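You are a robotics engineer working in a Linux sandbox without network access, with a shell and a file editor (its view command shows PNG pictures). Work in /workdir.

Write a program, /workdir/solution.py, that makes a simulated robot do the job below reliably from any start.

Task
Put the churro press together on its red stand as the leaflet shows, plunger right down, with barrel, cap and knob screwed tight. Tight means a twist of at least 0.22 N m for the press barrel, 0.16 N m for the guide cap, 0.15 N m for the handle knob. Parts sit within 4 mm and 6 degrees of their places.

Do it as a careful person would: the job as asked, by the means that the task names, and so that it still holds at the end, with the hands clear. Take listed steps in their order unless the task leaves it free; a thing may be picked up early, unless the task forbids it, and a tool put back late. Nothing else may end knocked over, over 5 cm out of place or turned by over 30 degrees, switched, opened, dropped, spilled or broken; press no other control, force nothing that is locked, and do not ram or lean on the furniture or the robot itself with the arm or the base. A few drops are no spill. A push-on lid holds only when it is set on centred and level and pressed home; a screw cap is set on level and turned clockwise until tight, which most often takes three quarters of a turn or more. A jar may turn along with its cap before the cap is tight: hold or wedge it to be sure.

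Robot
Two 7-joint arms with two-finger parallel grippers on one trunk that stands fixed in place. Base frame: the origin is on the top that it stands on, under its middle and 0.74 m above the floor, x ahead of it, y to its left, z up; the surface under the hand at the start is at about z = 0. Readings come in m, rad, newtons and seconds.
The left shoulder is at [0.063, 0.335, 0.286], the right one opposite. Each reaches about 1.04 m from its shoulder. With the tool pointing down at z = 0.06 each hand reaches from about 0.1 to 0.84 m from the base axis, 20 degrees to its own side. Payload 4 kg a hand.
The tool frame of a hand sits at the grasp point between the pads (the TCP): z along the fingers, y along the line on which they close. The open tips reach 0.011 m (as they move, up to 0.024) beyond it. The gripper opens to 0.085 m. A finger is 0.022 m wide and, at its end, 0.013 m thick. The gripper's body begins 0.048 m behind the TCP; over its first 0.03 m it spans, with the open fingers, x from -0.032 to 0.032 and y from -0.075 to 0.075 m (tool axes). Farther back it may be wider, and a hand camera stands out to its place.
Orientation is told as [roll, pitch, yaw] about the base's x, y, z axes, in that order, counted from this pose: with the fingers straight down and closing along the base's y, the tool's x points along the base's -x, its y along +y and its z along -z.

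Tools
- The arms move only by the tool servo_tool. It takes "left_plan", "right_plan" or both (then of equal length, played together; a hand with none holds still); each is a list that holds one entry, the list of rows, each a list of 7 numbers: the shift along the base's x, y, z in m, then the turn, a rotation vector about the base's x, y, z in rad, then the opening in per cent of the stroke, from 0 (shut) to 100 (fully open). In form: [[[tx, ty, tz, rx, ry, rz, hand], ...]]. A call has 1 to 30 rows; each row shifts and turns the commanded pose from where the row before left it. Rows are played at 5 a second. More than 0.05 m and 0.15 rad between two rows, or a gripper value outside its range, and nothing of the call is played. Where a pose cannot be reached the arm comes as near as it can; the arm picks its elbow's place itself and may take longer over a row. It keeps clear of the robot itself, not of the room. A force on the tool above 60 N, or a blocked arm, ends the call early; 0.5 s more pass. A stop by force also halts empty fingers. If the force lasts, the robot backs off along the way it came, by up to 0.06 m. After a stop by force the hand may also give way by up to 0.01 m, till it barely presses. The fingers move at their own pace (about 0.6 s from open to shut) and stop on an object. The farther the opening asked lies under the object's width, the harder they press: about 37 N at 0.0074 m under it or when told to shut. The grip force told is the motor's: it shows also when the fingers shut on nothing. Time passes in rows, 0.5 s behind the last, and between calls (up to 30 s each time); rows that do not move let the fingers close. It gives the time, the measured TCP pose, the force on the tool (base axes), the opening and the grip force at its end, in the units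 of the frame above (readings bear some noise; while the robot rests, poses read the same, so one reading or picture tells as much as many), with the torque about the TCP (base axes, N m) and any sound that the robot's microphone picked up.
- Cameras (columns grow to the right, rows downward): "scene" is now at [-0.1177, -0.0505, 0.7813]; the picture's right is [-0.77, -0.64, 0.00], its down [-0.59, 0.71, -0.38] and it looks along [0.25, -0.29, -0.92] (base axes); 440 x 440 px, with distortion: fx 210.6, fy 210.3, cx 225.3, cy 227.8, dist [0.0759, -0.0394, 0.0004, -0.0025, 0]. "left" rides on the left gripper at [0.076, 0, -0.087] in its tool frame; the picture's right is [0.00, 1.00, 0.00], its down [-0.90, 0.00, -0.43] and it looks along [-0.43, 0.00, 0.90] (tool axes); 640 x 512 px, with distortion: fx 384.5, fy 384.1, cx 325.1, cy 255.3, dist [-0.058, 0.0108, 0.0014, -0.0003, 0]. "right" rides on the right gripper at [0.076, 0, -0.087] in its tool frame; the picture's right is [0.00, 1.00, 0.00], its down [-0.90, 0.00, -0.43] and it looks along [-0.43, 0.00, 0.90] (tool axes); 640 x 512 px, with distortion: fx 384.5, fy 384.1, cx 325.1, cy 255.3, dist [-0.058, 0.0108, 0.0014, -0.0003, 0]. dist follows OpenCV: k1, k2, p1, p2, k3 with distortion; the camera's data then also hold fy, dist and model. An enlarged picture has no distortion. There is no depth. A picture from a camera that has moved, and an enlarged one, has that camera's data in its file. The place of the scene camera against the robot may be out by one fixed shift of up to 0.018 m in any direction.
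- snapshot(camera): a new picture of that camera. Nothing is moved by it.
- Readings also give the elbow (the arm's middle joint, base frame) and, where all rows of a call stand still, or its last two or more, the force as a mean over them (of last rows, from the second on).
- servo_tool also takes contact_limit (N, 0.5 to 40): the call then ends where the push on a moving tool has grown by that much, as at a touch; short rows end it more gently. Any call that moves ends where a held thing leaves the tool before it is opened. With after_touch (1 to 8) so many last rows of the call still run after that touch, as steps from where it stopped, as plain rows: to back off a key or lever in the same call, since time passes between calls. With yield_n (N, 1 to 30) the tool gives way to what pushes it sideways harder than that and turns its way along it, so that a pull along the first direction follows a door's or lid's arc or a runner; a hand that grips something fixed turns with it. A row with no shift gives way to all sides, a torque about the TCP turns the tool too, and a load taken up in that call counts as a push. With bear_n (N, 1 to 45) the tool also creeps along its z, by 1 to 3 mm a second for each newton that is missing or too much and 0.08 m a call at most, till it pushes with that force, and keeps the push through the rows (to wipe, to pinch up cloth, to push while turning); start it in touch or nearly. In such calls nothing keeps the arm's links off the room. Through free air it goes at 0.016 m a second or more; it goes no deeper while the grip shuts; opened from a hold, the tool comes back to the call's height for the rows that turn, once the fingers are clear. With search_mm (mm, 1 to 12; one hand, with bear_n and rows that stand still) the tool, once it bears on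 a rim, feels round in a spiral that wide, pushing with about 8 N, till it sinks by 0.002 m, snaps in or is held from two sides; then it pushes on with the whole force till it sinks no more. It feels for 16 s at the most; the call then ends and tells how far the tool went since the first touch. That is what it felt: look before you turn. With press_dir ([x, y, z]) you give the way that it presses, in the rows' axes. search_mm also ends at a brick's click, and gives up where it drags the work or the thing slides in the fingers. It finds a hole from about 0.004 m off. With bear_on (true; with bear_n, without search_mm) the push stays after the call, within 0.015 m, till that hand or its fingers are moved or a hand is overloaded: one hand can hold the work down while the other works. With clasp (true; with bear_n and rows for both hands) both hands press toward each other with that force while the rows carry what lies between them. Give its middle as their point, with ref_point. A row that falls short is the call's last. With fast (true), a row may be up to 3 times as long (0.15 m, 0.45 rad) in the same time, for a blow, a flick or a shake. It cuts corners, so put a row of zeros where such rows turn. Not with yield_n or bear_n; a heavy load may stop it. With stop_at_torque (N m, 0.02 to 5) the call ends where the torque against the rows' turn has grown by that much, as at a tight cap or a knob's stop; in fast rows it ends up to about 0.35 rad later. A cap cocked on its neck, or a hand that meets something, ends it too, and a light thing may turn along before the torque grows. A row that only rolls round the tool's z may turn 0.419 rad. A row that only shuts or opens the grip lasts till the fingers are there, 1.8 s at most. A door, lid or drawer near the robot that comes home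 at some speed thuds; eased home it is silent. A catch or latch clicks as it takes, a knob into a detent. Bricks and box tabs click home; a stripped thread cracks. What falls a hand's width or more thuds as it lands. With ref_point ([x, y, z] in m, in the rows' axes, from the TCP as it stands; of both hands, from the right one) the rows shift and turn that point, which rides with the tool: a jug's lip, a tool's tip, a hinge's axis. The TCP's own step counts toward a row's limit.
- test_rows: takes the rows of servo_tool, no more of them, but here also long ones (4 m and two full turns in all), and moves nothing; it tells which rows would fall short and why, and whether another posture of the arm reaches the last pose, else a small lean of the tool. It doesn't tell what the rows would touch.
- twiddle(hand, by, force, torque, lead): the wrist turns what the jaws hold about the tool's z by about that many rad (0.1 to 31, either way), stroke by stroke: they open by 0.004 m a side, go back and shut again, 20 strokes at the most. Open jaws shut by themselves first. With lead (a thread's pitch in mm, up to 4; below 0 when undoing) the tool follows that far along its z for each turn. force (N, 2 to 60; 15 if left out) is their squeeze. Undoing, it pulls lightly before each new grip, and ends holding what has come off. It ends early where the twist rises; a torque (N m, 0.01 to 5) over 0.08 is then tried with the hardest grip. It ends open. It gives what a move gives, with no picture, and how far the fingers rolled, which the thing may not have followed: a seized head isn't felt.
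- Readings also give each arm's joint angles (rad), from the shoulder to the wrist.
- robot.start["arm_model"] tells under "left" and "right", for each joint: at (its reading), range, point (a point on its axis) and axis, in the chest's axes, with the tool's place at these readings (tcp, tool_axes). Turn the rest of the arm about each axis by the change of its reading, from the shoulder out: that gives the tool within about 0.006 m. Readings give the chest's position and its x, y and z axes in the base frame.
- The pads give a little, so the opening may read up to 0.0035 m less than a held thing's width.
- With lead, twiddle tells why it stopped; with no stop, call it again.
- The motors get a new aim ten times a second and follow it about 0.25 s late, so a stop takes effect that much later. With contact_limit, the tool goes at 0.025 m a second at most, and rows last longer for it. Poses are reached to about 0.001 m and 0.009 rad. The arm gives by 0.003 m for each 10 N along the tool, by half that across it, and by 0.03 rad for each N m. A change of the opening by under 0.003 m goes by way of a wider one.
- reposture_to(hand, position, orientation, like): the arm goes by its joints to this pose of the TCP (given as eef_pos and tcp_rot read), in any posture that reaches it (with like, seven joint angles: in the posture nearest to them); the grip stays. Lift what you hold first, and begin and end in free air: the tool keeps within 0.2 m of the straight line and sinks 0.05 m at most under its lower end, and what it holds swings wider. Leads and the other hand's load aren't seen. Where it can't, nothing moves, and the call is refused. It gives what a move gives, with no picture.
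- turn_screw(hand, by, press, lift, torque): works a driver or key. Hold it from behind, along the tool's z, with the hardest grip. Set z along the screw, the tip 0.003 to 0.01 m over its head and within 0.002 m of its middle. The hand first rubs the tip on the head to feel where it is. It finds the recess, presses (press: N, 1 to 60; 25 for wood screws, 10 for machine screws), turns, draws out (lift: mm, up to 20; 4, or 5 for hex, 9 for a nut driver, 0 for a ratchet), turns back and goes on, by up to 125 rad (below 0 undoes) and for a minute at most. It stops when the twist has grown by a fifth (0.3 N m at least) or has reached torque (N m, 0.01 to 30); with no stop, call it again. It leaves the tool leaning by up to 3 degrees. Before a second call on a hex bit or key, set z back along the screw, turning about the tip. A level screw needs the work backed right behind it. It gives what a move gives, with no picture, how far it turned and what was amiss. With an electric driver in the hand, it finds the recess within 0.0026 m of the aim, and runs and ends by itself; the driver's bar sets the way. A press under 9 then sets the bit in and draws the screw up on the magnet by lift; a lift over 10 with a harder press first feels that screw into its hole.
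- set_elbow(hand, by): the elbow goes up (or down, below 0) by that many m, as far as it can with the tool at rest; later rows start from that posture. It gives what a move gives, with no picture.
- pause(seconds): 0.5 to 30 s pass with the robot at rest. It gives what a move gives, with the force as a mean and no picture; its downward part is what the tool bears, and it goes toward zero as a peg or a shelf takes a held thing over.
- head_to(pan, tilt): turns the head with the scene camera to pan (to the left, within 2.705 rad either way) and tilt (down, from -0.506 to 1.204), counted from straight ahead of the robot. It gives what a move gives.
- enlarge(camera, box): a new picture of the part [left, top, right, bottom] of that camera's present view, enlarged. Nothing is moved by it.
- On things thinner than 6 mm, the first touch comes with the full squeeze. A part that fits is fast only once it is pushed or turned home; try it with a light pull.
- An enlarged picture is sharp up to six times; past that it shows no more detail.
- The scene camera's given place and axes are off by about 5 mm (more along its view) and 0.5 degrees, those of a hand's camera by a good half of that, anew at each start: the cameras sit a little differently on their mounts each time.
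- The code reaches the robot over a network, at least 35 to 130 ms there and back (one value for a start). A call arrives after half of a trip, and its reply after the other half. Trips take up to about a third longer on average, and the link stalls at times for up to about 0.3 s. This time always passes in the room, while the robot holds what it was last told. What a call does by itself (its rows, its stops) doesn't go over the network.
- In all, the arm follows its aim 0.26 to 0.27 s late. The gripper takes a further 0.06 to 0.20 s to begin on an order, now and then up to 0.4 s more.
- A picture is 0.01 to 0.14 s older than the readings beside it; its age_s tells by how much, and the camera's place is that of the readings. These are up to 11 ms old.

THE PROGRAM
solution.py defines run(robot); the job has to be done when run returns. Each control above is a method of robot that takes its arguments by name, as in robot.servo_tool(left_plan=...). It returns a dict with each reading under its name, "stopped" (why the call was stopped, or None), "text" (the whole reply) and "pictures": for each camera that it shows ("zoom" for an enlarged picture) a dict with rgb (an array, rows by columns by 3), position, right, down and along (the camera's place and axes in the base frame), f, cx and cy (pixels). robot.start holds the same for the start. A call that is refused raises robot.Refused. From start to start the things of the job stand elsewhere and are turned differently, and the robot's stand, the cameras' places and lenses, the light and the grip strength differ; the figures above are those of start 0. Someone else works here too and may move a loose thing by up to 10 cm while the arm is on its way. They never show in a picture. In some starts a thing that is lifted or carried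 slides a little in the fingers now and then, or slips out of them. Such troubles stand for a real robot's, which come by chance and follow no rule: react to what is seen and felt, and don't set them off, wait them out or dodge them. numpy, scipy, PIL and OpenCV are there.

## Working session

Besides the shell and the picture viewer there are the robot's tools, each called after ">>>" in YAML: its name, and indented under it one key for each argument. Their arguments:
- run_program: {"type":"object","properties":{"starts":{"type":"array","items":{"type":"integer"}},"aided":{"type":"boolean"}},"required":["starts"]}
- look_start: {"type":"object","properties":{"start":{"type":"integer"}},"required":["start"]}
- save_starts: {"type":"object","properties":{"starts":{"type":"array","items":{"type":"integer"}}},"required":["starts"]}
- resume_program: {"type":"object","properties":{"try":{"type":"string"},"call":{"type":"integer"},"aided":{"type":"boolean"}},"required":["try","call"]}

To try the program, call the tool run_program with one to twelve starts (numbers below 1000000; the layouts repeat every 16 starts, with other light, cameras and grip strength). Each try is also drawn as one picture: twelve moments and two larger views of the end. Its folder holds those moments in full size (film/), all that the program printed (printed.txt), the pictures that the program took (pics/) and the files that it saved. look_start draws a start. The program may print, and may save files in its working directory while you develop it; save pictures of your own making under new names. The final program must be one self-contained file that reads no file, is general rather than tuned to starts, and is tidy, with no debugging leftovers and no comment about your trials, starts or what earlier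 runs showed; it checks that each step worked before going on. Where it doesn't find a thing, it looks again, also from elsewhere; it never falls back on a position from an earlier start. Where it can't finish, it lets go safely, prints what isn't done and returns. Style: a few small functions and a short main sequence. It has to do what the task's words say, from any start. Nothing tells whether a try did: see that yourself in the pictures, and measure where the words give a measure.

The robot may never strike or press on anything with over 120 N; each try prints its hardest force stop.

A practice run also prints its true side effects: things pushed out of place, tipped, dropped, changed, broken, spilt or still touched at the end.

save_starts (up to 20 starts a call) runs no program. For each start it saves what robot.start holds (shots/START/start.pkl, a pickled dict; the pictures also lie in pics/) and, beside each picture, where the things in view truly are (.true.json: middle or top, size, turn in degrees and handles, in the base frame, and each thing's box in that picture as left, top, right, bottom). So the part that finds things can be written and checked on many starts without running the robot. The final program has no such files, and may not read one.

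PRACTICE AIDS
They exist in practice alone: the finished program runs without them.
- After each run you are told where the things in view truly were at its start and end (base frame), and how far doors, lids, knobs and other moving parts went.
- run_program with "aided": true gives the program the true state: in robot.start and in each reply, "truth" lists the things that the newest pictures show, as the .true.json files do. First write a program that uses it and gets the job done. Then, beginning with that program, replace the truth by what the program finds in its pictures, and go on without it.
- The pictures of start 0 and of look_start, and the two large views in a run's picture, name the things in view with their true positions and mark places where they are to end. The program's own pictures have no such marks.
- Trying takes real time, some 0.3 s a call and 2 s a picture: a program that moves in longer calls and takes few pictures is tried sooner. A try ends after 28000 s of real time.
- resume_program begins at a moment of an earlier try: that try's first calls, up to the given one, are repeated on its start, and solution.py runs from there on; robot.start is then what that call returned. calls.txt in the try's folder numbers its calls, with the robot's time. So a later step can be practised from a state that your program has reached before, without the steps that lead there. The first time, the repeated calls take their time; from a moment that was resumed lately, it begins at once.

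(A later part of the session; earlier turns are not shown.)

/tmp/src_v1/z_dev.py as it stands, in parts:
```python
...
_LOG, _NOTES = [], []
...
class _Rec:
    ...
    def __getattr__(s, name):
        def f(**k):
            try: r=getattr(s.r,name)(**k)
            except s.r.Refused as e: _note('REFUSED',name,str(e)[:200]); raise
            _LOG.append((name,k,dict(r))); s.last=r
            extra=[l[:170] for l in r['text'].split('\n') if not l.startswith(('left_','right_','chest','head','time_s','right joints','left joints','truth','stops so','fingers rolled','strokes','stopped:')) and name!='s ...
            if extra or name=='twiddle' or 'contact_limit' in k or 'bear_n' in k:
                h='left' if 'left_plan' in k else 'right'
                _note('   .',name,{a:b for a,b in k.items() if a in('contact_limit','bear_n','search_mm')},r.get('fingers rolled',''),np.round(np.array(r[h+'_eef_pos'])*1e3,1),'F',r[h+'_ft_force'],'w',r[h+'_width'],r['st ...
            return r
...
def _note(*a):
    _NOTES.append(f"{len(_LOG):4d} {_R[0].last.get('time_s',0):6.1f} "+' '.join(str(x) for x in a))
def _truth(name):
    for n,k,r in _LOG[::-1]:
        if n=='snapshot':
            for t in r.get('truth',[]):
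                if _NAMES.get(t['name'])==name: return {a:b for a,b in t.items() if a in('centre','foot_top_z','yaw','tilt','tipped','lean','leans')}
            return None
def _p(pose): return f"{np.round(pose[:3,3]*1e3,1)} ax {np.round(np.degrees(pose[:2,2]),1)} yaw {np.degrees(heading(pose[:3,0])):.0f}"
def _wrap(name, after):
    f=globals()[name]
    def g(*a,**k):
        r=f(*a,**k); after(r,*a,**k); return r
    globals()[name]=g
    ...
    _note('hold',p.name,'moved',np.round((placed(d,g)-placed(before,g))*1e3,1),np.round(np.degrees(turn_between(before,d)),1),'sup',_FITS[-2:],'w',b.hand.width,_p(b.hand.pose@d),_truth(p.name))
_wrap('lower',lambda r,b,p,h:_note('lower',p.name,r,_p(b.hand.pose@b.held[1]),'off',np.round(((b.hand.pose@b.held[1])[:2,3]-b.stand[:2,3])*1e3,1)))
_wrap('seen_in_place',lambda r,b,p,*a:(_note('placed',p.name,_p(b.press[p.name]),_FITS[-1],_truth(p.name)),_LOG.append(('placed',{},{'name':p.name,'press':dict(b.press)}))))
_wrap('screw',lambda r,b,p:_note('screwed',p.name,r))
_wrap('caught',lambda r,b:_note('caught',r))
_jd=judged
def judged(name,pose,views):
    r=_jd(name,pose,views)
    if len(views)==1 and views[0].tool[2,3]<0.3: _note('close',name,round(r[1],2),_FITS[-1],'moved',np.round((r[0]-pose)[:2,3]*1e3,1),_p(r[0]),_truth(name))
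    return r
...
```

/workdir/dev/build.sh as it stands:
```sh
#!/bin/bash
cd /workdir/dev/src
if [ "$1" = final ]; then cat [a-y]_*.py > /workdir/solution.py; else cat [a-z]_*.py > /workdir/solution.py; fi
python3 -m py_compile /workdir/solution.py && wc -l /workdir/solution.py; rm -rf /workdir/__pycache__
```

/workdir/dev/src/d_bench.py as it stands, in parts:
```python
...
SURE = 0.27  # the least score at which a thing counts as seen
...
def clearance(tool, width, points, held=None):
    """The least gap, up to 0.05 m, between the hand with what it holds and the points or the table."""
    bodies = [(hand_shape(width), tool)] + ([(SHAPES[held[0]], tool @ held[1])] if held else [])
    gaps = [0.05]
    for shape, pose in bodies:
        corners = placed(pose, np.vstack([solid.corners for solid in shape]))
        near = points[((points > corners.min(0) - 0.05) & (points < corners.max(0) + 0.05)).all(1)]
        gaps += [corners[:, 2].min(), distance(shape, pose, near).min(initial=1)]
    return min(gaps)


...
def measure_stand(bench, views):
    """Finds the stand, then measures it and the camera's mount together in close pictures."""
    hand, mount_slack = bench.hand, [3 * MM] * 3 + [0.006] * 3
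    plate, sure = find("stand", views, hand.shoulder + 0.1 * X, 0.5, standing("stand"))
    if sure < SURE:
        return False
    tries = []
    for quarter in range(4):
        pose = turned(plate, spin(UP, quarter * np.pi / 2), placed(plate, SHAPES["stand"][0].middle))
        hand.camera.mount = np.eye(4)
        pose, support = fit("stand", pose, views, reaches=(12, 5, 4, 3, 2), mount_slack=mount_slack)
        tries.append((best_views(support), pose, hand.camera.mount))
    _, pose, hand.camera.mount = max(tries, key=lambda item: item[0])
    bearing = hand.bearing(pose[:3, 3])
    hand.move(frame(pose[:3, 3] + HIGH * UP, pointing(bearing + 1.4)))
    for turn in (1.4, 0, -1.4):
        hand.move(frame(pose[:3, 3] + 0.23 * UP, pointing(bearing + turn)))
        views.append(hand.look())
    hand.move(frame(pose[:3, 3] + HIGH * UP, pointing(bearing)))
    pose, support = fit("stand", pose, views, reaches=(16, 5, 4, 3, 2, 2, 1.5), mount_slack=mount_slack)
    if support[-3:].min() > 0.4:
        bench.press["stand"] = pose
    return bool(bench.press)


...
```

```bash
cd /workdir; python3 - <<'E'
p='/workdir/dev/src/d_bench.py'; s=open(p).read()
s=s.replace('''    """The least gap, up to 0.05 m, between the hand with what it holds and the points or the table."""''','''    """The least gap, up to 0.05 m, from the hand and its load to the points; one to the table counts fourfold."""''')
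s=s.replace("gaps += [corners[:, 2].min(),","gaps += [4 * corners[:, 2].min(),")
open(p,'w').write(s)
E
python3 /tmp/t9.py
```

```text
 0 |noz r256 l16 t 60 c41 d-0.0 1121 |bar r135 l22 t  0 c50 d-0.0 1121 |plu r262 l 0 t  0 c50 d-0.0 1131 |cap r294 l 0 t  0 c50 d-0.0 1131 |han r262 l 0 t-38 c18 d0.8 1121 |kno r347 l16 t-150 c48 d-0.0 1221 10.7
 1 |noz r381 l 0 t 30 c17 d-0.0 1121 |bar r399 l 0 t  0 c50 d-0.0 1121 |plu r152 l16 t 60 c27 d-0.0 1231 |cap r257 l 0 t  0 c39 d-0.0 1121 |han r144 l22 t-25 c18 d0.8 1121 |kno r307 l 0 t  0 c23 d-0.0 1121 9.1
 2 |noz r292 l16 t 15 c37 d-0.0 1121 |bar r195 l 8 t  0 c50 d-0.0 1121 |plu r238 l 0 t  0 c50 d-0.0 1131 |cap r310 l 0 t  0 c46 d-0.0 1131 |han r285 l 8 t-70 c18 d0.8 1131 |kno r181 l16 t-30 c48 d-0.0 1221 10.6
 5 |noz r478 l 0 t  0 c30 d-0.0 1121 |bar r394 l 0 t  0 c50 d-0.0 1121 |plu r245 l 0 t  0 c50 d-0.0 1131 |cap r216 l 8 t-15 c41 d-0.0 1121 |han r237 l34 t101 c17 d0.8 1131 |kno r130 l40 t 75 c14 d0.8 1231 10.7
 6 |noz r267 l28 t-45 c14 d-0.0 1121 |bar r150 l16 t  0 c43 d-0.0 1121 |plu r180 l 8 t  0 c50 d-0.0 1131 |cap r292 l 0 t  0 c50 d-0.0 1131 |han r304 l 0 t-71 c 7 d0.8 1131 |kno r235 l 8 t  0 c37 d-0.0 1131 11.8
12 |noz r403 l 0 t  0 c20 d-0.0 1121 |bar r325 l 0 t  0 c50 d-0.0 1121 |plu r186 l 8 t  0 c50 d-0.0 1131 |cap r208 l 8 t  0 c50 d-0.0 1121 |han r365 l 0 t-61 c18 d0.8 1131 |kno r151 l22 t  0 c18 d-0.0 1131 10.3
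 3 |noz r467 l 0 t  0 c19 d-0.0 1121 |bar r315 l 0 t-15 c50 d-0.0 1121 |plu r137 l16 t  0 c50 d-0.0 1131 |cap r 96 l34 t  0 c35 d-0.0 1121 |han r247 l 8 t-36 c18 d0.8 1131 |kno r166 l34 t 75 c15 d-0.0 1231 8.4
 4 |noz r381 l 0 t-30 c23 d-0.0 1121 |bar r406 l 0 t  0 c50 d-0.0 1121 |plu r115 l22 t  0 c47 d-0.0 1131 |cap r180 l16 t  0 c50 d-0.0 1121 |han r313 l 0 t-47 c14 d0.8 1131 |kno r 92 l34 t 30 c14 d-0.0 1231 9.6
 7 |noz r208 l16 t  0 c15 d-0.0 1131 |bar r136 l22 t  0 c50 d-0.0 1121 |plu r105 l22 t  0 c37 d-0.0 1131 |cap r328 l 0 t  0 c26 d-0.0 1131 |han r270 l28 t 59 c14 d0.8 1131 |kno r183 l16 t  0 c15 d-0.0 1131 10.4
 8 |noz r 97 l34 t  0 c24 d-0.0 1121 |bar r198 l 8 t  0 c50 d-0.0 1121 |plu r225 l 0 t  0 c50 d-0.0 1131 |cap r331 l 0 t  0 c50 d-0.0 1121 |han r285 l 8 t 61 c18 d0.8 1131 |kno r254 l 0 t  0 c49 d-0.0 1131 9.9
 9 |noz r309 l 0 t  0 c26 d-0.0 1121 |bar r409 l 0 t  0 c50 d-0.0 1121 |plu r107 l22 t  0 c39 d-0.0 1121 |cap r252 l 0 t  0 c42 d-0.0 1131 |han r361 l 8 t 64 c11 d0.8 1131 |kno r 92 l34 t 15 c23 d-0.0 1231 10.5
10 |noz r278 l16 t  0 c40 d-0.0 1121 |bar r108 l28 t  0 c49 d-0.0 1121 |plu r113 l22 t-30 c36 d-0.0 1131 |cap r316 l 0 t  0 c50 d-0.0 1131 |han r366 l 0 t-45 c18 d0.8 1231 |kno r287 l 0 t  0 c49 d-0.0 1131 11.5
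11 |noz r512 l 0 t  0 c50 d-0.0 1121 |bar r359 l 0 t  0 c50 d-0.0 1121 |plu r106 l28 t 45 c24 d-0.0 1121 |cap r156 l22 t-45 c50 d-0.0 1121 |han r324 l 0 t-56 c18 d0.8 1131 |kno r247 l 8 t 15 c20 d-0.0 1231 10.3
13 |noz r510 l 0 t  0 c50 d-0.0 1121 |bar r339 l 0 t-30 c50 d-0.0 1121 |plu r 97 l22 t  0 c29 d-0.0 1131 |cap r334 l 0 t  0 c34 d-0.0 1131 |han r204 l16 t 48 c18 d0.8 1121 |kno r188 l16 t  0 c33 d-0.0 1131 11.5
14 |noz r101 l34 t 30 c15 d-0.0 1131 |bar r172 l16 t  0 c50 d-0.0 1121 |plu r232 l 0 t  0 c50 d-0.0 1131 |cap r288 l 0 t  0 c35 d-0.0 1131 |han r295 l 8 t-77 c18 d0.8 1131 |kno r244 l 8 t  0 c49 d-0.0 1131 14.0
15 |noz r325 l16 t  0 c18 d-0.0 1121 |bar r190 l 8 t  0 c50 d-0.0 1121 |plu r200 l 8 t  0 c50 d-0.0 1131 |cap r323 l 0 t  0 c20 d-0.0 1121 |han r340 l 0 t-53 c16 d0.8 1131 |kno r270 l 0 t  0 c49 d-0.0 1131 11.6
```

```bash
cd /workdir; cat /tmp/t8.py
```

```text
import sys; sys.path.insert(0,'/workdir/dev')
from off import *
ims=[]
for run in RUNS:
    V,T=views_of(run); n=len(V)-3; t=time.time()
    p,sc=S.find('stand',V[:n],np.array([0.15,-0.335,0]),0.5,S.standing('stand')); t1=time.time()
    line=f"{run[4:]} stand {sc:.2f} {np.linalg.norm(p[:3,3]-ring_of(T))*1e3:.0f}mm {np.degrees(S.heading(p[:3,0])):.0f}deg {t1-t:.1f}s"
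    st,sup=S.fit('stand',p,V,S.ON_TABLE,(24,12,5,4,3,2,2,1.5),[3e-3]*3+[6e-3]*3)
    line+=f" -> {((st[:2,3]-ring_of(T)[:2])*1e3).round(1)} {time.time()-t1:.1f}s |"; t1=time.time(); known=[(S.SHAPES['stand'],st),(S.SHAPES['arm base'],S.frame((0.063,-0.335,0)))]
    for name in ['nozzle','barrel','plunger','cap','handle','knob','rest']:
        p,sc=S.find(name,V[:n],st[:3,3],0.4,S.standing(name)); known.append((S.SHAPES[name],p))
        line+=f" {name[:3]} {sc:.2f} {np.linalg.norm(p[:2,3]-T[name]['centre'][:2])*1e3:.0f}"
    t2=time.time(); C=S.clutter(V,known,st[:3,3])
    print(line,f"{t2-t1:.1f}s {time.time()-t2:.1f}s",len(C))
    im=np.zeros((330,440,3),np.uint8)
    def px(P): return np.c_[200-(P[:,1]-st[1,3])*380,165-(P[:,0]-st[0,3])*380].astype(int)
    for u,z in sorted(zip(px(C).tolist(),C[:,2]),key=lambda a:a[1]): cv2.circle(im,tuple(u),2,(int(60+z*700),int(z*900),120),-1)
    for sh,p in known:
        for u in px(S.placed(p,np.vstack([s.skin(.005) for s in sh]))): cv2.circle(im,tuple(u),1,(0,255,0),-1)
    ims.append(im)
tile(ims[2:])
```

```bash
cd /workdir; python3 /tmp/t8.py 2>&1 | cut -c1-200
```

```text
Still running in the background as job /tmp/bash_jobs.1000/b261affd4336 (pid 3995).
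```

```bash
cd /workdir; python3 - <<'E'
p='/workdir/dev/src/z_dev.py'; s=open(p).read()
s=s.replace("_wrap('lower',lambda r,b,p,h:","_wrap('lower',lambda r,b,p:")
s=s.replace("_wrap('seen_in_place',lambda r,b,p,*a:(_note('placed',p.name,_p(b.press[p.name]),_FITS[-1],_truth(p.name)),","_wrap('seen_in_place',lambda r,b,p,*a:(_note('placed',p.name,r),")
s=s.replace("_wrap('caught',lambda r,b:_note('caught',r))","_wrap('caught',lambda r,b,f:_note('caught',r,f))")
s=s.replace("_wrap('screw',lambda r,b,p:_note('screwed',p.name,r))","""_sc=screw
def screw(b,p):
    n=len(_LOG)
    try: _sc(b,p)
    finally: _note('screwed',p.name,round(sum(r.get('fingers rolled',0) for _,_,r in _LOG[n:]),1))""")
s=s.replace("""def judged(name,pose,views):
    r=_jd(name,pose,views)
    if len(views)==1 and views[0].tool[2,3]<0.3:""","""def judged(name,pose,views,*a):
    r=_jd(name,pose,views,*a)
    if len(views)==1 and views[0].tool[2,3]<0.39:""")
s=s.replace("if extra or name=='twiddle'","if extra or name=='pause' or name=='twiddle'")
open(p,'w').write(s)
E
dev/build.sh; python3 -m pyflakes solution.py 2>/dev/null | head
```

```text
1280 /workdir/solution.py
```

```bash
cat /tmp/bash_jobs.1000/b261affd4336/stdout
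```

```text
start16 stand 0.48 3mm 0deg 9.1s -> [ 0.5 -0.6] 2.0s | noz 0.53 1 bar 0.61 1 plu 0.55 2 cap 0.63 1 han 0.64 1 kno 0.42 2 res 0.66 1 22.7s 0.4s 5195
start17 stand 0.55 2mm -0deg 8.5s -> [-0.5  0. ] 1.9s | noz 0.60 0 bar 0.60 1 plu 0.61 1 cap 0.64 1 han 0.63 1 kno 0.59 1 res 0.65 1 25.7s 0.5s 3056
start18 stand 0.43 6mm -0deg 9.5s -> [ 0.2 -0.6] 1.3s | noz 0.55 0 bar 0.57 0 plu 0.55 1 cap 0.60 1 han 0.60 1 kno 0.55 1 res 0.68 1 21.7s 0.4s 5395
start21 stand 0.66 1mm 0deg 8.2s -> [ 0.5 -0. ] 1.8s | noz 0.58 0 bar 0.59 1 plu 0.59 1 cap 0.66 0 han 0.50 0 kno 0.60 0 res 0.68 0 23.0s 0.4s 2846
start22 stand 0.34 9mm -0deg 10.3s -> [ 0.1 -0.2] 1.6s | noz 0.55 3 bar 0.64 0 plu 0.61 0 cap 0.63 1 han 0.63 1 kno 0.58 0 res 0.61 0 22.6s 0.4s 5385
start28 stand 0.43 6mm 0deg 5.5s -> [ 0.6 -0.4] 1.5s | noz 0.61 1 bar 0.62 0 plu 0.64 1 cap 0.66 1 han 0.65 1 kno 0.62 1 res 0.68 0 20.8s 0.5s 2829
start35 stand 0.57 2mm 0deg 9.6s -> [ 0.9 -0.2] 1.7s | noz 0.63 0 bar 0.59 0 plu 0.63 2 cap 0.67 2 han 0.58 1 kno 0.62 1 res 0.66 1 28.5s 0.5s 2915
start36 stand 0.51 4mm 0deg 10.8s -> [ 0.  -0.2] 2.1s | noz 0.58 0 bar 0.63 0 plu 0.64 0 cap 0.66 1 han 0.60 0 kno 0.55 1 res 0.64 0 30.8s 0.5s 2942
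start37 stand 0.41 3mm 0deg 11.1s -> [ 0.1 -0.5] 2.0s | noz 0.60 1 bar 0.58 1 plu 0.58 0 cap 0.64 0 han 0.52 1 kno 0.60 1 res 0.63 1 23.0s 0.5s 2683
start38 stand 0.52 4mm -1deg 10.7s -> [-0.3 -0.6] 1.8s | noz 0.51 2 bar 0.61 1 plu 0.54 0 cap 0.67 1 han 0.56 1 kno 0.61 1 res 0.63 0 28.9s 0.4s 4955
start39 stand 0.41 7mm 0deg 9.9s -> [0.  0.4] 1.7s | noz 0.53 1 bar 0.61 0 plu 0.58 0 cap 0.62 1 han 0.55 1 kno 0.54 1 res 0.63 0 21.3s 0.4s 4603
start40 stand 0.64 1mm 0deg 8.4s -> [ 0.7 -0.7] 1.4s | noz 0.57 1 bar 0.62 2 plu 0.59 1 cap 0.60 1 han 0.61 1 kno 0.62 1 res 0.67 1 24.1s 0.4s 5043
start41 stand 0.55 2mm 0deg 7.1s -> [0.6 0.1] 1.4s | noz 0.59 1 bar 0.63 1 plu 0.65 1 cap 0.67 1 han 0.60 1 kno 0.58 1 res 0.65 1 27.5s 0.5s 3133
start42 stand 0.32 9mm 1deg 8.4s -> [-0.6 -0.3] 1.8s | noz 0.56 1 bar 0.59 1 plu 0.59 1 cap 0.62 1 han 0.47 1 kno 0.59 1 res 0.65 1 23.5s 0.4s 5327
start43 stand 0.36 8mm 0deg 10.1s -> [ 0.4 -0.2] 1.7s | noz 0.58 0 bar 0.56 0 plu 0.58 1 cap 0.64 0 han 0.51 0 kno 0.61 1 res 0.59 0 23.1s 0.5s 3153
start45 stand 0.50 3mm -0deg 8.3s -> [-0.5  0.7] 1.9s | noz 0.58 1 bar 0.55 1 plu 0.58 1 cap 0.64 1 han 0.58 2 kno 0.62 1 res 0.64 1 21.2s 0.4s 3303
start46 stand 0.50 5mm 0deg 8.3s -> [ 0.4 -0.8] 1.5s | noz 0.51 0 bar 0.61 1 plu 0.54 1 cap 0.64 1 han 0.53 1 kno 0.60 1 res 0.65 1 23.1s 0.4s 5063
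start47 stand 0.44 7mm -0deg 8.9s -> [ 0.3 -0.3] 1.5s | noz 0.60 0 bar 0.63 1 plu 0.58 1 cap 0.60 1 han 0.55 0 kno 0.63 0 res 0.67 0 26.9s 0.5s 5101
```

```bash
cd /workdir; python3 - <<'E'
p='/workdir/dev/src/d_bench.py'; s=open(p).read()
s=s.replace('''    if sure < SURE:
        return False
    tries''','''    if sure < SURE / 2:
        return False
    tries''')
open(p,'w').write(s)
E
dev/build.sh
```

```text
1280 /workdir/solution.py
```

>>> run_program:
  starts: [49,50,51,68,53,70,55,56,57,58,59,61]
  aided: true

```text
start 49: the program ran to its end; ended at 968 s after 434 calls; force stops 0; side effects: none; picture: runs/022_start49/film.png
truly, at the start (base frame, m): star nozzle middle [0.046, -0.711, 0.025], turned -167.0 degrees; plunger middle [0.01, -0.474, 0.083], turned -127.0 degrees; cross handle middle [0.202, -0.346, 0.01], turned 149.0 degrees; press barrel middle [0.15, -0.719, 0.058], turned -167.0 degrees; guide cap middle [0.316, -0.351, 0.015], turned 2.0 degrees; handle knob middle [0.285, -0.539, 0.015], turned 19.0 degrees; hibiscus mould middle [0.238, -0.027, 0.053], turned 90.0 degrees; pineapple mould middle [0.238, -0.079, 0.053], turned 90.0 degrees; mamey mould middle [0.238, -0.131, 0.053], turned 90.0 degrees; lime mould middle [0.238, -0.183, 0.053], turned 90.0 degrees; nozzle rest middle [0.248, -0.69, 0.017], turned 90.0 degrees; lime mould middle [0.158, -0.027, 0.053], turned 90.0 degrees; mould holder middle [0.198, -0.105, 0.016], turned 90.0 degrees
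truly, at the end (base frame, m): cross handle middle [0.157, -0.55, 0.253], turned 89.0 degrees; press barrel middle [0.158, -0.55, 0.147], turned 6.0 degrees; guide cap middle [0.158, -0.55, 0.212], turned 127.0 degrees; handle knob middle [0.158, -0.55, 0.277], turned 145.0 degrees; lime mould middle [0.238, -0.183, 0.053], turned 90.0 degrees; mamey mould middle [0.238, -0.131, 0.053], turned 90.0 degrees; pineapple mould middle [0.158, -0.183, 0.053], turned 90.0 degrees; hibiscus mould middle [0.158, -0.131, 0.053], turned 90.0 degrees; pineapple mould middle [0.238, -0.079, 0.053], turned 90.0 degrees; mamey mould middle [0.158, -0.079, 0.053], turned 90.0 degrees; mould holder middle [0.198, -0.105, 0.016], turned 90.0 degrees; nozzle rest middle [0.248, -0.69, 0.017], turned 90.0 degrees; hibiscus mould middle [0.238, -0.027, 0.053], turned 90.0 degrees; lime mould middle [0.158, -0.027, 0.053], turned 90.0 degrees; leaflet middle [-0.175, -0.557, 0.133], turned 79.0 degrees

start 50: the program ran to its end; ended at 1005 s after 433 calls; force stops 0; side effects: none; picture: runs/022_start50/film.png
truly, at the start (base frame, m): star nozzle middle [0.248, -0.553, 0.025], turned -5.0 degrees; plunger middle [0.17, -0.119, 0.083], turned -136.0 degrees; cross handle middle [0.339, -0.274, 0.01], turned -59.0 degrees; press barrel middle [0.166, -0.493, 0.058], turned 116.0 degrees; guide cap middle [0.295, -0.128, 0.015], turned 80.0 degrees; handle knob middle [0.055, -0.149, 0.015], turned 161.0 degrees; hopper middle [0.293, -0.74, 0.048], turned 90.0 degrees; lime mould middle [0.288, 0.067, 0.053], turned 90.0 degrees; nozzle rest middle [0.298, -0.44, 0.017], turned 90.0 degrees; mamey mould middle [0.288, 0.119, 0.053], turned 90.0 degrees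; pineapple mould middle [0.288, 0.171, 0.053], turned 90.0 degrees; pineapple mould middle [0.208, 0.067, 0.053], turned 90.0 degrees; hibiscus mould middle [0.288, 0.223, 0.053], turned 90.0 degrees; hibiscus mould middle [0.208, 0.119, 0.053], turned 90.0 degrees; mould holder middle [0.248, 0.145, 0.016], turned 90.0 degrees
truly, at the end (base frame, m): plunger middle [0.207, -0.3, 0.189], turned 83.0 degrees; cross handle middle [0.207, -0.3, 0.253], turned -91.0 degrees; press barrel middle [0.208, -0.3, 0.147], turned -10.0 degrees; guide cap middle [0.208, -0.3, 0.212], turned -109.0 degrees; handle knob middle [0.207, -0.3, 0.277], turned -108.0 degrees; lime mould middle [0.288, 0.067, 0.053], turned 90.0 degrees; mamey mould middle [0.288, 0.119, 0.053], turned 90.0 degrees; pineapple mould middle [0.208, 0.067, 0.053], turned 90.0 degrees; hibiscus mould middle [0.208, 0.119, 0.053], turned 90.0 degrees; pineapple mould middle [0.288, 0.171, 0.053], turned 90.0 degrees; nozzle rest middle [0.298, -0.44, 0.017], turned 90.0 degrees; mamey mould middle [0.208, 0.171, 0.053], turned 90.0 degrees; mould holder middle [0.248, 0.145, 0.016], turned 90.0 degrees; hibiscus mould middle [0.288, 0.223, 0.053], turned 90.0 degrees; lime mould middle [0.208, 0.223, 0.053], turned 90.0 degrees; leaflet middle [-0.131, -0.365, 0.133], turned 89.0 degrees
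cap: the fingers are 0 mm apart, so the cap is not held properly

start 51: the program ran to its end; ended at 988 s after 412 calls; force stops 0; side effects: none; picture: runs/022_start51/film.png
truly, at the start (base frame, m): star nozzle middle [0.221, -0.768, 0.025], turned -19.0 degrees; plunger middle [0.023, -0.462, 0.083], turned 166.0 degrees; cross handle middle [0.283, -0.436, 0.01], turned -61.0 degrees; press barrel middle [0.015, -0.642, 0.058], turned 72.0 degrees; guide cap middle [0.156, -0.329, 0.015], turned -11.0 degrees; handle knob middle [0.187, -0.436, 0.015], turned -46.0 degrees; leaflet middle [-0.168, -0.565, 0.133], turned 95.0 degrees; nozzle rest middle [0.248, -0.69, 0.017], turned 90.0 degrees; hibiscus mould middle [0.238, -0.027, 0.053], turned 90.0 degrees; pineapple mould middle [0.238, -0.079, 0.053], turned 90.0 degrees; mamey mould middle [0.238, -0.131, 0.053], turned 90.0 degrees; lime mould middle [0.238, -0.183, 0.053], turned 90.0 degrees
truly, at the end (base frame, m): cross handle middle [0.158, -0.549, 0.253], turned -92.0 degrees; press barrel middle [0.158, -0.55, 0.147], turned -72.0 degrees; guide cap middle [0.158, -0.55, 0.212], turned 136.0 degrees; handle knob middle [0.158, -0.549, 0.277], turned 5.0 degrees; lime mould middle [0.238, -0.183, 0.053], turned 90.0 degrees; mamey mould middle [0.238, -0.131, 0.053], turned 90.0 degrees; pineapple mould middle [0.158, -0.183, 0.053], turned 90.0 degrees; hibiscus mould middle [0.158, -0.131, 0.053], turned 90.0 degrees; pineapple mould middle [0.238, -0.079, 0.053], turned 90.0 degrees; nozzle rest middle [0.248, -0.69, 0.017], turned 90.0 degrees; mamey mould middle [0.158, -0.079, 0.053], turned 90.0 degrees; mould holder middle [0.198, -0.105, 0.016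], turned 90.0 degrees; hibiscus mould middle [0.238, -0.027, 0.053], turned 90.0 degrees; lime mould middle [0.158, -0.027, 0.053], turned 90.0 degrees; leaflet middle [-0.168, -0.565, 0.133], turned 95.0 degrees

start 68: the program ran to its end; ended at 1227 s after 482 calls; force stops 0; side effects: none; picture: runs/022_start68/film.png
truly, at the start (base frame, m): star nozzle middle [0.139, -0.703, 0.025], turned -50.0 degrees; plunger middle [0.024, -0.439, 0.083], turned -18.0 degrees; cross handle middle [0.284, -0.548, 0.01], turned -91.0 degrees; press barrel middle [0.036, -0.735, 0.058], turned 175.0 degrees; guide cap middle [0.234, -0.376, 0.015], turned 93.0 degrees; handle knob middle [0.108, -0.408, 0.015], turned 144.0 degrees; nozzle rest middle [0.248, -0.69, 0.017], turned 90.0 degrees; pineapple mould middle [0.238, -0.079, 0.053], turned 90.0 degrees; mamey mould middle [0.238, -0.131, 0.053], turned 90.0 degrees; hibiscus mould middle [0.238, -0.027, 0.053], turned 90.0 degrees; lime mould middle [0.238, -0.183, 0.053], turned 90.0 degrees; leaflet middle [-0.182, -0.487, 0.133], turned 100.0 degrees; mould holder middle [0.198, -0.105, 0.016], turned 90.0 degrees; mamey mould middle [0.158, -0.079, 0.053], turned 90.0 degrees; hibiscus mould middle [0.158, -0.131, 0.053], turned 90.0 degrees; lime mould middle [0.158, -0.027, 0.053], turned 90.0 degrees
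truly, at the end (base frame, m): cross handle middle [0.284, -0.548, 0.01], turned -91.0 degrees; guide cap middle [0.234, -0.376, 0.015], turned 93.0 degrees; pineapple mould middle [0.158, -0.183, 0.053], turned 90.0 degrees; hibiscus mould middle [0.158, -0.131, 0.053], turned 90.0 degrees; mamey mould middle [0.158, -0.079, 0.053], turned 90.0 degrees; lime mould middle [0.158, -0.027, 0.053], turned 90.0 degrees; lime mould middle [0.238, -0.183, 0.053], turned 90.0 degrees; mamey mould middle [0.238, -0.131, 0.053], turned 90.0 degrees; pineapple mould middle [0.238, -0.079, 0.053], turned 90.0 degrees; mould holder middle [0.198, -0.105, 0.016], turned 90.0 degrees; leaflet middle [-0.182, -0.487, 0.133], turned 100.0 degrees; leaflet middle [-0.191, 0.15, 0.133], turned 90.0 degrees; hibiscus mould middle [0.238, -0.027, 0.053], turned 90.0 degrees
plunger: it is not seen in its place
plunger: the plunger is nowhere to be seen
plunger: the plunger is nowhere to be seen
plunger: a move was stopped: stopped in row 6 (right hand): the arm was blocked; the commanded pose is now the measured one
plunger: the plunger is nowhere to be seen
plunger: a move was stopped: stopped in row 6 (right hand): the arm was blocked; the commanded pose is now the measured one
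not done: plunger, cap, handle, knob (the plunger could not be put in)

start 53: the program ran to its end; ended at 497 s after 245 calls; force stops 0; side effects: none; picture: runs/022_start53/film.png
truly, at the start (base frame, m): star nozzle middle [0.223, -0.779, 0.025], turned 51.0 degrees; plunger middle [-0.015, -0.563, 0.083], turned -66.0 degrees; cross handle middle [0.266, -0.446, 0.01], turned -108.0 degrees; press barrel middle [-0.001, -0.719, 0.058], turned -93.0 degrees; guide cap middle [0.274, -0.298, 0.015], turned -58.0 degrees; handle knob middle [0.137, -0.434, 0.015], turned 54.0 degrees; pineapple mould middle [0.238, -0.079, 0.053], turned 90.0 degrees; mamey mould middle [0.238, -0.131, 0.053], turned 90.0 degrees; hibiscus mould middle [0.238, -0.027, 0.053], turned 90.0 degrees; lime mould middle [0.238, -0.183, 0.053], turned 90.0 degrees; nozzle rest middle [0.248, -0.69, 0.017], turned 90.0 degrees; leaflet middle [-0.206, -0.601, 0.133], turned 93.0 degrees; mould holder middle [0.198, -0.105, 0.016], turned 90.0 degrees; mamey mould middle [0.158, -0.079, 0.053], turned 90.0 degrees; hibiscus mould middle [0.158, -0.131, 0.053], turned 90.0 degrees; lime mould middle [0.158, -0.027, 0.053], turned 90.0 degrees
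truly, at the end (base frame, m): plunger middle [0.157, -0.55, 0.189], turned -24.0 degrees; cross handle middle [0.266, -0.446, 0.01], turned -108.0 degrees; press barrel middle [0.158, -0.55, 0.148], turned 111.0 degrees; guide cap middle [0.278, -0.33, 0.015], turned -76.0 degrees; handle knob middle [0.137, -0.434, 0.015], turned 54.0 degrees; lime mould middle [0.238, -0.183, 0.053], turned 90.0 degrees; mamey mould middle [0.238, -0.131, 0.053], turned 90.0 degrees; pineapple mould middle [0.158, -0.183, 0.053], turned 90.0 degrees; pineapple mould middle [0.238, -0.079, 0.053], turned 90.0 degrees; hibiscus mould middle [0.158, -0.131, 0.053], turned 90.0 degrees
cap: a move was stopped: stopped in row 9 (right hand): the held thing left the tool; the commanded pose is now the measured one
cap: there is no room to grip the cap
cap: there is no room to grip the cap
cap: there is no room to grip the cap
cap: there is no room to grip the cap
cap: there is no room to grip the cap
not done: cap, handle, knob (the cap could not be put in)

start 70: the program ran to its end; ended at 904 s after 398 calls; force stops 0; side effects: none; picture: runs/022_start70/film.png
truly, at the start (base frame, m): star nozzle middle [0.281, -0.48, 0.026], turned -32.0 degrees; plunger middle [0.078, -0.151, 0.083], turned 73.0 degrees; cross handle middle [0.354, -0.405, 0.01], turned -85.0 degrees; press barrel middle [0.176, -0.425, 0.058], turned -162.0 degrees; guide cap middle [0.321, -0.199, 0.015], turned 157.0 degrees; handle knob middle [0.223, -0.16, 0.015], turned 178.0 degrees; lime mould middle [0.288, 0.067, 0.053], turned 90.0 degrees; hopper middle [0.293, -0.74, 0.048], turned 90.0 degrees; mamey mould middle [0.288, 0.119, 0.053], turned 90.0 degrees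; nozzle rest middle [0.279, -0.427, 0.017], turned 107.0 degrees; pineapple mould middle [0.288, 0.171, 0.053], turned 90.0 degrees; pineapple mould middle [0.208, 0.067, 0.053], turned 90.0 degrees; hibiscus mould middle [0.208, 0.119, 0.053], turned 90.0 degrees; hibiscus mould middle [0.288, 0.223, 0.053], turned 90.0 degrees; mamey mould middle [0.208, 0.171, 0.053], turned 90.0 degrees; mould holder middle [0.248, 0.145, 0.016], turned 90.0 degrees
truly, at the end (base frame, m): plunger middle [0.208, -0.3, 0.189], turned -99.0 degrees; cross handle middle [0.208, -0.3, 0.253], turned -93.0 degrees; press barrel middle [0.208, -0.3, 0.147], turned 57.0 degrees; guide cap middle [0.208, -0.3, 0.212], turned -34.0 degrees; handle knob middle [0.208, -0.3, 0.277], turned -72.0 degrees; lime mould middle [0.288, 0.067, 0.053], turned 90.0 degrees; mamey mould middle [0.288, 0.119, 0.053], turned 90.0 degrees; pineapple mould middle [0.208, 0.067, 0.053], turned 90.0 degrees; hibiscus mould middle [0.208, 0.119, 0.053], turned 90.0 degrees; pineapple mould middle [0.288, 0.171, 0.053], turned 90.0 degrees; nozzle rest middle [0.28, -0.426, 0.017], turned 107.0 degrees; mamey mould middle [0.208, 0.171, 0.053], turned 90.0 degrees; mould holder middle [0.248, 0.145, 0.016], turned 90.0 degrees; hibiscus mould middle [0.288, 0.223, 0.053], turned 90.0 degrees; lime mould middle [0.208, 0.223, 0.053], turned 90.0 degrees

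start 55: the program ran to its end; ended at 909 s after 397 calls; force stops 0; side effects: none; picture: runs/022_start55/film.png
truly, at the start (base frame, m): star nozzle middle [0.179, -0.159, 0.025], turned 98.0 degrees; plunger middle [0.064, -0.225, 0.083], turned -61.0 degrees; cross handle middle [0.313, -0.235, 0.01], turned 79.0 degrees; press barrel middle [0.182, -0.391, 0.058], turned 90.0 degrees; guide cap middle [0.3, -0.107, 0.015], turned 140.0 degrees; handle knob middle [0.091, -0.149, 0.015], turned -157.0 degrees; nozzle rest middle [0.298, -0.39, 0.017], turned 90.0 degrees; hopper middle [0.293, -0.69, 0.048], turned 90.0 degrees; lime mould middle [0.288, 0.117, 0.053], turned 90.0 degrees; mamey mould middle [0.288, 0.169, 0.053], turned 90.0 degrees; pineapple mould middle [0.208, 0.117, 0.053], turned 90.0 degrees; pineapple mould middle [0.288, 0.221, 0.053], turned 90.0 degrees
truly, at the end (base frame, m): plunger middle [0.207, -0.25, 0.189], turned 82.0 degrees; cross handle middle [0.207, -0.25, 0.253], turned -92.0 degrees; press barrel middle [0.208, -0.25, 0.147], turned -46.0 degrees; guide cap middle [0.208, -0.25, 0.212], turned -52.0 degrees; handle knob middle [0.208, -0.25, 0.277], turned -65.0 degrees; lime mould middle [0.288, 0.117, 0.053], turned 90.0 degrees; mamey mould middle [0.288, 0.169, 0.053], turned 90.0 degrees; pineapple mould middle [0.208, 0.117, 0.053], turned 90.0 degrees; hibiscus mould middle [0.208, 0.169, 0.053], turned 90.0 degrees; pineapple mould middle [0.288, 0.221, 0.053], turned 90.0 degrees; nozzle rest middle [0.298, -0.39, 0.017], turned 90.0 degrees; mamey mould middle [0.208, 0.221, 0.053], turned 90.0 degrees; mould holder middle [0.248, 0.195, 0.016], turned 90.0 degrees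; hibiscus mould middle [0.288, 0.273, 0.053], turned 90.0 degrees; lime mould middle [0.208, 0.273, 0.053], turned 90.0 degrees; leaflet middle [-0.131, -0.322, 0.133], turned 94.0 degrees

start 56: the program ran to its end; ended at 936 s after 416 calls; force stops 0; side effects: none; picture: runs/022_start56/film.png
truly, at the start (base frame, m): star nozzle middle [0.051, -0.233, 0.025], turned 135.0 degrees; plunger middle [0.116, -0.112, 0.083], turned -20.0 degrees; cross handle middle [0.344, -0.31, 0.01], turned 65.0 degrees; press barrel middle [0.188, -0.481, 0.058], turned 155.0 degrees; guide cap middle [0.298, -0.1, 0.015], turned -178.0 degrees; handle knob middle [0.217, -0.13, 0.015], turned -138.0 degrees; hopper middle [0.293, -0.74, 0.048], turned 90.0 degrees; lime mould middle [0.288, 0.067, 0.053], turned 90.0 degrees; mamey mould middle [0.288, 0.119, 0.053], turned 90.0 degrees; pineapple mould middle [0.208, 0.067, 0.053], turned 90.0 degrees; nozzle rest middle [0.298, -0.44, 0.017], turned 90.0 degrees; hibiscus mould middle [0.208, 0.119, 0.053], turned 90.0 degrees; pineapple mould middle [0.288, 0.171, 0.053], turned 90.0 degrees; mamey mould middle [0.208, 0.171, 0.053], turned 90.0 degrees; mould holder middle [0.248, 0.145, 0.016], turned 90.0 degrees; hibiscus mould middle [0.288, 0.223, 0.053], turned 90.0 degrees
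truly, at the end (base frame, m): plunger middle [0.208, -0.299, 0.189], turned 172.0 degrees; cross handle middle [0.208, -0.299, 0.253], turned -92.0 degrees; press barrel middle [0.208, -0.3, 0.148], turned 27.0 degrees; guide cap middle [0.208, -0.3, 0.212], turned -29.0 degrees; handle knob middle [0.208, -0.299, 0.277], turned -40.0 degrees; lime mould middle [0.288, 0.067, 0.053], turned 90.0 degrees; mamey mould middle [0.288, 0.119, 0.053], turned 90.0 degrees; pineapple mould middle [0.208, 0.067, 0.053], turned 90.0 degrees; hibiscus mould middle [0.208, 0.119, 0.053], turned 90.0 degrees; pineapple mould middle [0.288, 0.171, 0.053], turned 90.0 degrees; nozzle rest middle [0.298, -0.44, 0.017], turned 90.0 degrees; mamey mould middle [0.208, 0.171, 0.053], turned 90.0 degrees; mould holder middle [0.248, 0.145, 0.016], turned 90.0 degrees; hibiscus mould middle [0.288, 0.223, 0.053], turned 90.0 degrees; lime mould middle [0.208, 0.223, 0.053], turned 90.0 degrees; leaflet middle [-0.139, -0.338, 0.133], turned 101.0 degrees
handle: the fingers are 0 mm apart, so the handle is not held properly

start 57: the program ran to its end; ended at 914 s after 415 calls; force stops 0; side effects: none; picture: runs/022_start57/film.png
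truly, at the start (base frame, m): star nozzle middle [0.098, -0.636, 0.025], turned 85.0 degrees; plunger middle [0.167, -0.326, 0.083], turned -69.0 degrees; cross handle middle [0.288, -0.609, 0.01], turned 13.0 degrees; press barrel middle [0.12, -0.734, 0.058], turned 157.0 degrees; guide cap middle [0.283, -0.448, 0.015], turned -38.0 degrees; nozzle rest middle [0.248, -0.69, 0.017], turned 90.0 degrees; hopper middle [0.243, -0.99, 0.048], turned 90.0 degrees; pineapple mould middle [0.238, -0.079, 0.053], turned 90.0 degrees; hibiscus mould middle [0.238, -0.027, 0.053], turned 90.0 degrees; mamey mould middle [0.238, -0.131, 0.053], turned 90.0 degrees; lime mould middle [0.238, -0.183, 0.053], turned 90.0 degrees; mamey mould middle [0.158, -0.079, 0.053], turned 90.0 degrees; leaflet middle [-0.143, -0.468, 0.133], turned 102.0 degrees; lime mould middle [0.158, -0.027, 0.053], turned 90.0 degrees; hibiscus mould middle [0.158, -0.131, 0.053], turned 90.0 degrees; mould holder middle [0.198, -0.105, 0.016], turned 90.0 degrees
truly, at the end (base frame, m): cross handle middle [0.158, -0.549, 0.253], turned -92.0 degrees; press barrel middle [0.158, -0.55, 0.147], turned -23.0 degrees; guide cap middle [0.158, -0.55, 0.212], turned 106.0 degrees; handle knob middle [0.158, -0.549, 0.277], turned 9.0 degrees; lime mould middle [0.238, -0.183, 0.053], turned 90.0 degrees; mamey mould middle [0.238, -0.131, 0.053], turned 90.0 degrees; pineapple mould middle [0.158, -0.183, 0.053], turned 90.0 degrees; hibiscus mould middle [0.158, -0.131, 0.053], turned 90.0 degrees; pineapple mould middle [0.238, -0.079, 0.053], turned 90.0 degrees; nozzle rest middle [0.248, -0.69, 0.017], turned 90.0 degrees; mamey mould middle [0.158, -0.079, 0.053], turned 90.0 degrees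; mould holder middle [0.198, -0.105, 0.016], turned 90.0 degrees; hibiscus mould middle [0.238, -0.027, 0.053], turned 90.0 degrees; lime mould middle [0.158, -0.027, 0.053], turned 90.0 degrees; leaflet middle [-0.143, -0.468, 0.133], turned 102.0 degrees

start 58: the program ran to its end; ended at 928 s after 390 calls; force stops 0; side effects: none; picture: runs/022_start58/film.png
truly, at the start (base frame, m): star nozzle middle [0.338, -0.323, 0.025], turned -159.0 degrees; plunger middle [0.052, -0.217, 0.083], turned -37.0 degrees; cross handle middle [0.277, -0.035, 0.01], turned 9.0 degrees; guide cap middle [0.338, -0.18, 0.015], turned 46.0 degrees; handle knob middle [0.236, -0.103, 0.015], turned 86.0 degrees; hopper middle [0.293, -0.74, 0.048], turned 90.0 degrees; nozzle rest middle [0.298, -0.44, 0.017], turned 90.0 degrees; lime mould middle [0.288, 0.067, 0.053], turned 90.0 degrees; mamey mould middle [0.288, 0.119, 0.053], turned 90.0 degrees; pineapple mould middle [0.288, 0.171, 0.053], turned 90.0 degrees; pineapple mould middle [0.208, 0.067, 0.053], turned 90.0 degrees; hibiscus mould middle [0.208, 0.119, 0.053], turned 90.0 degrees; hibiscus mould middle [0.288, 0.223, 0.053], turned 90.0 degrees
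truly, at the end (base frame, m): star nozzle middle [0.207, -0.299, 0.082], turned -151.0 degrees; plunger middle [0.207, -0.3, 0.189], turned 82.0 degrees; cross handle middle [0.207, -0.3, 0.253], turned -92.0 degrees; press barrel middle [0.208, -0.3, 0.147], turned 13.0 degrees; guide cap middle [0.208, -0.3, 0.212], turned -148.0 degrees; handle knob middle [0.207, -0.3, 0.277], turned -172.0 degrees; lime mould middle [0.288, 0.067, 0.053], turned 90.0 degrees; mamey mould middle [0.288, 0.119, 0.053], turned 90.0 degrees; pineapple mould middle [0.208, 0.067, 0.053], turned 90.0 degrees; hibiscus mould middle [0.208, 0.119, 0.053], turned 90.0 degrees; pineapple mould middle [0.288, 0.171, 0.053], turned 90.0 degrees; nozzle rest middle [0.298, -0.44, 0.017], turned 90.0 degrees; mamey mould middle [0.208, 0.171, 0.053], turned 90.0 degrees; mould holder middle [0.248, 0.145, 0.016], turned 90.0 degrees; hibiscus mould middle [0.288, 0.223, 0.053], turned 90.0 degrees; lime mould middle [0.208, 0.223, 0.053], turned 90.0 degrees

start 59: the program ran to its end; ended at 937 s after 393 calls; force stops 0; side effects: none; picture: runs/022_start59/film.png
truly, at the start (base frame, m): star nozzle middle [0.267, -0.798, 0.025], turned 87.0 degrees; plunger middle [-0.01, -0.41, 0.083], turned 52.0 degrees; cross handle middle [0.313, -0.532, 0.01], turned 85.0 degrees; press barrel middle [0.049, -0.689, 0.058], turned 35.0 degrees; guide cap middle [0.21, -0.289, 0.015], turned -166.0 degrees; handle knob middle [0.257, -0.479, 0.015], turned 27.0 degrees; hibiscus mould middle [0.238, -0.027, 0.053], turned 90.0 degrees; pineapple mould middle [0.238, -0.079, 0.053], turned 90.0 degrees; nozzle rest middle [0.248, -0.69, 0.017], turned 90.0 degrees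; mamey mould middle [0.238, -0.131, 0.053], turned 90.0 degrees; lime mould middle [0.238, -0.183, 0.053], turned 90.0 degrees; lime mould middle [0.158, -0.027, 0.053], turned 90.0 degrees; mamey mould middle [0.158, -0.079, 0.053], turned 90.0 degrees; hibiscus mould middle [0.158, -0.131, 0.053], turned 90.0 degrees; mould holder middle [0.198, -0.105, 0.016], turned 90.0 degrees
truly, at the end (base frame, m): cross handle middle [0.157, -0.55, 0.253], turned 89.0 degrees; press barrel middle [0.158, -0.55, 0.147], turned -135.0 degrees; guide cap middle [0.158, -0.55, 0.212], turned -19.0 degrees; handle knob middle [0.157, -0.55, 0.277], turned 130.0 degrees; lime mould middle [0.238, -0.183, 0.053], turned 90.0 degrees; mamey mould middle [0.238, -0.131, 0.053], turned 90.0 degrees; pineapple mould middle [0.158, -0.183, 0.053], turned 90.0 degrees; hibiscus mould middle [0.158, -0.131, 0.053], turned 90.0 degrees; pineapple mould middle [0.238, -0.079, 0.053], turned 90.0 degrees; nozzle rest middle [0.248, -0.69, 0.017], turned 90.0 degrees; mamey mould middle [0.158, -0.079, 0.053], turned 90.0 degrees; mould holder middle [0.198, -0.105, 0.016], turned 90.0 degrees; hibiscus mould middle [0.238, -0.027, 0.053], turned 90.0 degrees; lime mould middle [0.158, -0.027, 0.053], turned 90.0 degrees; leaflet middle [-0.2, -0.448, 0.133], turned 90.0 degrees

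start 61: the program ran to its end; ended at 975 s after 425 calls; force stops 0; side effects: none; picture: runs/022_start61/film.png
truly, at the start (base frame, m): star nozzle middle [0.247, -0.804, 0.025], turned -58.0 degrees; plunger middle [0.046, -0.426, 0.083], turned -45.0 degrees; cross handle middle [0.262, -0.301, 0.01], turned 56.0 degrees; press barrel middle [0.045, -0.668, 0.058], turned 68.0 degrees; guide cap middle [0.284, -0.578, 0.015], turned 99.0 degrees; handle knob middle [0.229, -0.412, 0.015], turned 58.0 degrees; leaflet middle [-0.139, -0.531, 0.133], turned 100.0 degrees; nozzle rest middle [0.248, -0.69, 0.017], turned 90.0 degrees; pineapple mould middle [0.238, -0.079, 0.053], turned 90.0 degrees; hibiscus mould middle [0.238, -0.027, 0.053], turned 90.0 degrees; mamey mould middle [0.238, -0.131, 0.053], turned 90.0 degrees; lime mould middle [0.238, -0.183, 0.053], turned 90.0 degrees; mamey mould middle [0.158, -0.079, 0.053], turned 90.0 degrees; lime mould middle [0.158, -0.027, 0.053], turned 90.0 degrees; hibiscus mould middle [0.158, -0.131, 0.053], turned 90.0 degrees
truly, at the end (base frame, m): cross handle middle [0.157, -0.55, 0.253], turned -91.0 degrees; press barrel middle [0.158, -0.55, 0.147], turned -67.0 degrees; guide cap middle [0.158, -0.55, 0.212], turned -101.0 degrees; handle knob middle [0.157, -0.55, 0.277], turned 166.0 degrees; lime mould middle [0.238, -0.183, 0.053], turned 90.0 degrees; mamey mould middle [0.238, -0.131, 0.053], turned 90.0 degrees; pineapple mould middle [0.158, -0.183, 0.053], turned 90.0 degrees; hibiscus mould middle [0.158, -0.131, 0.053], turned 90.0 degrees; pineapple mould middle [0.238, -0.079, 0.053], turned 90.0 degrees; nozzle rest middle [0.248, -0.69, 0.017],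 turned 90.0 degrees; mamey mould middle [0.158, -0.079, 0.053], turned 90.0 degrees; mould holder middle [0.198, -0.105, 0.016], turned 90.0 degrees; hibiscus mould middle [0.238, -0.027, 0.053], turned 90.0 degrees; leaflet middle [-0.139, -0.531, 0.133], turned 100.0 degrees; lime mould middle [0.158, -0.027, 0.053], turned 90.0 degrees
```

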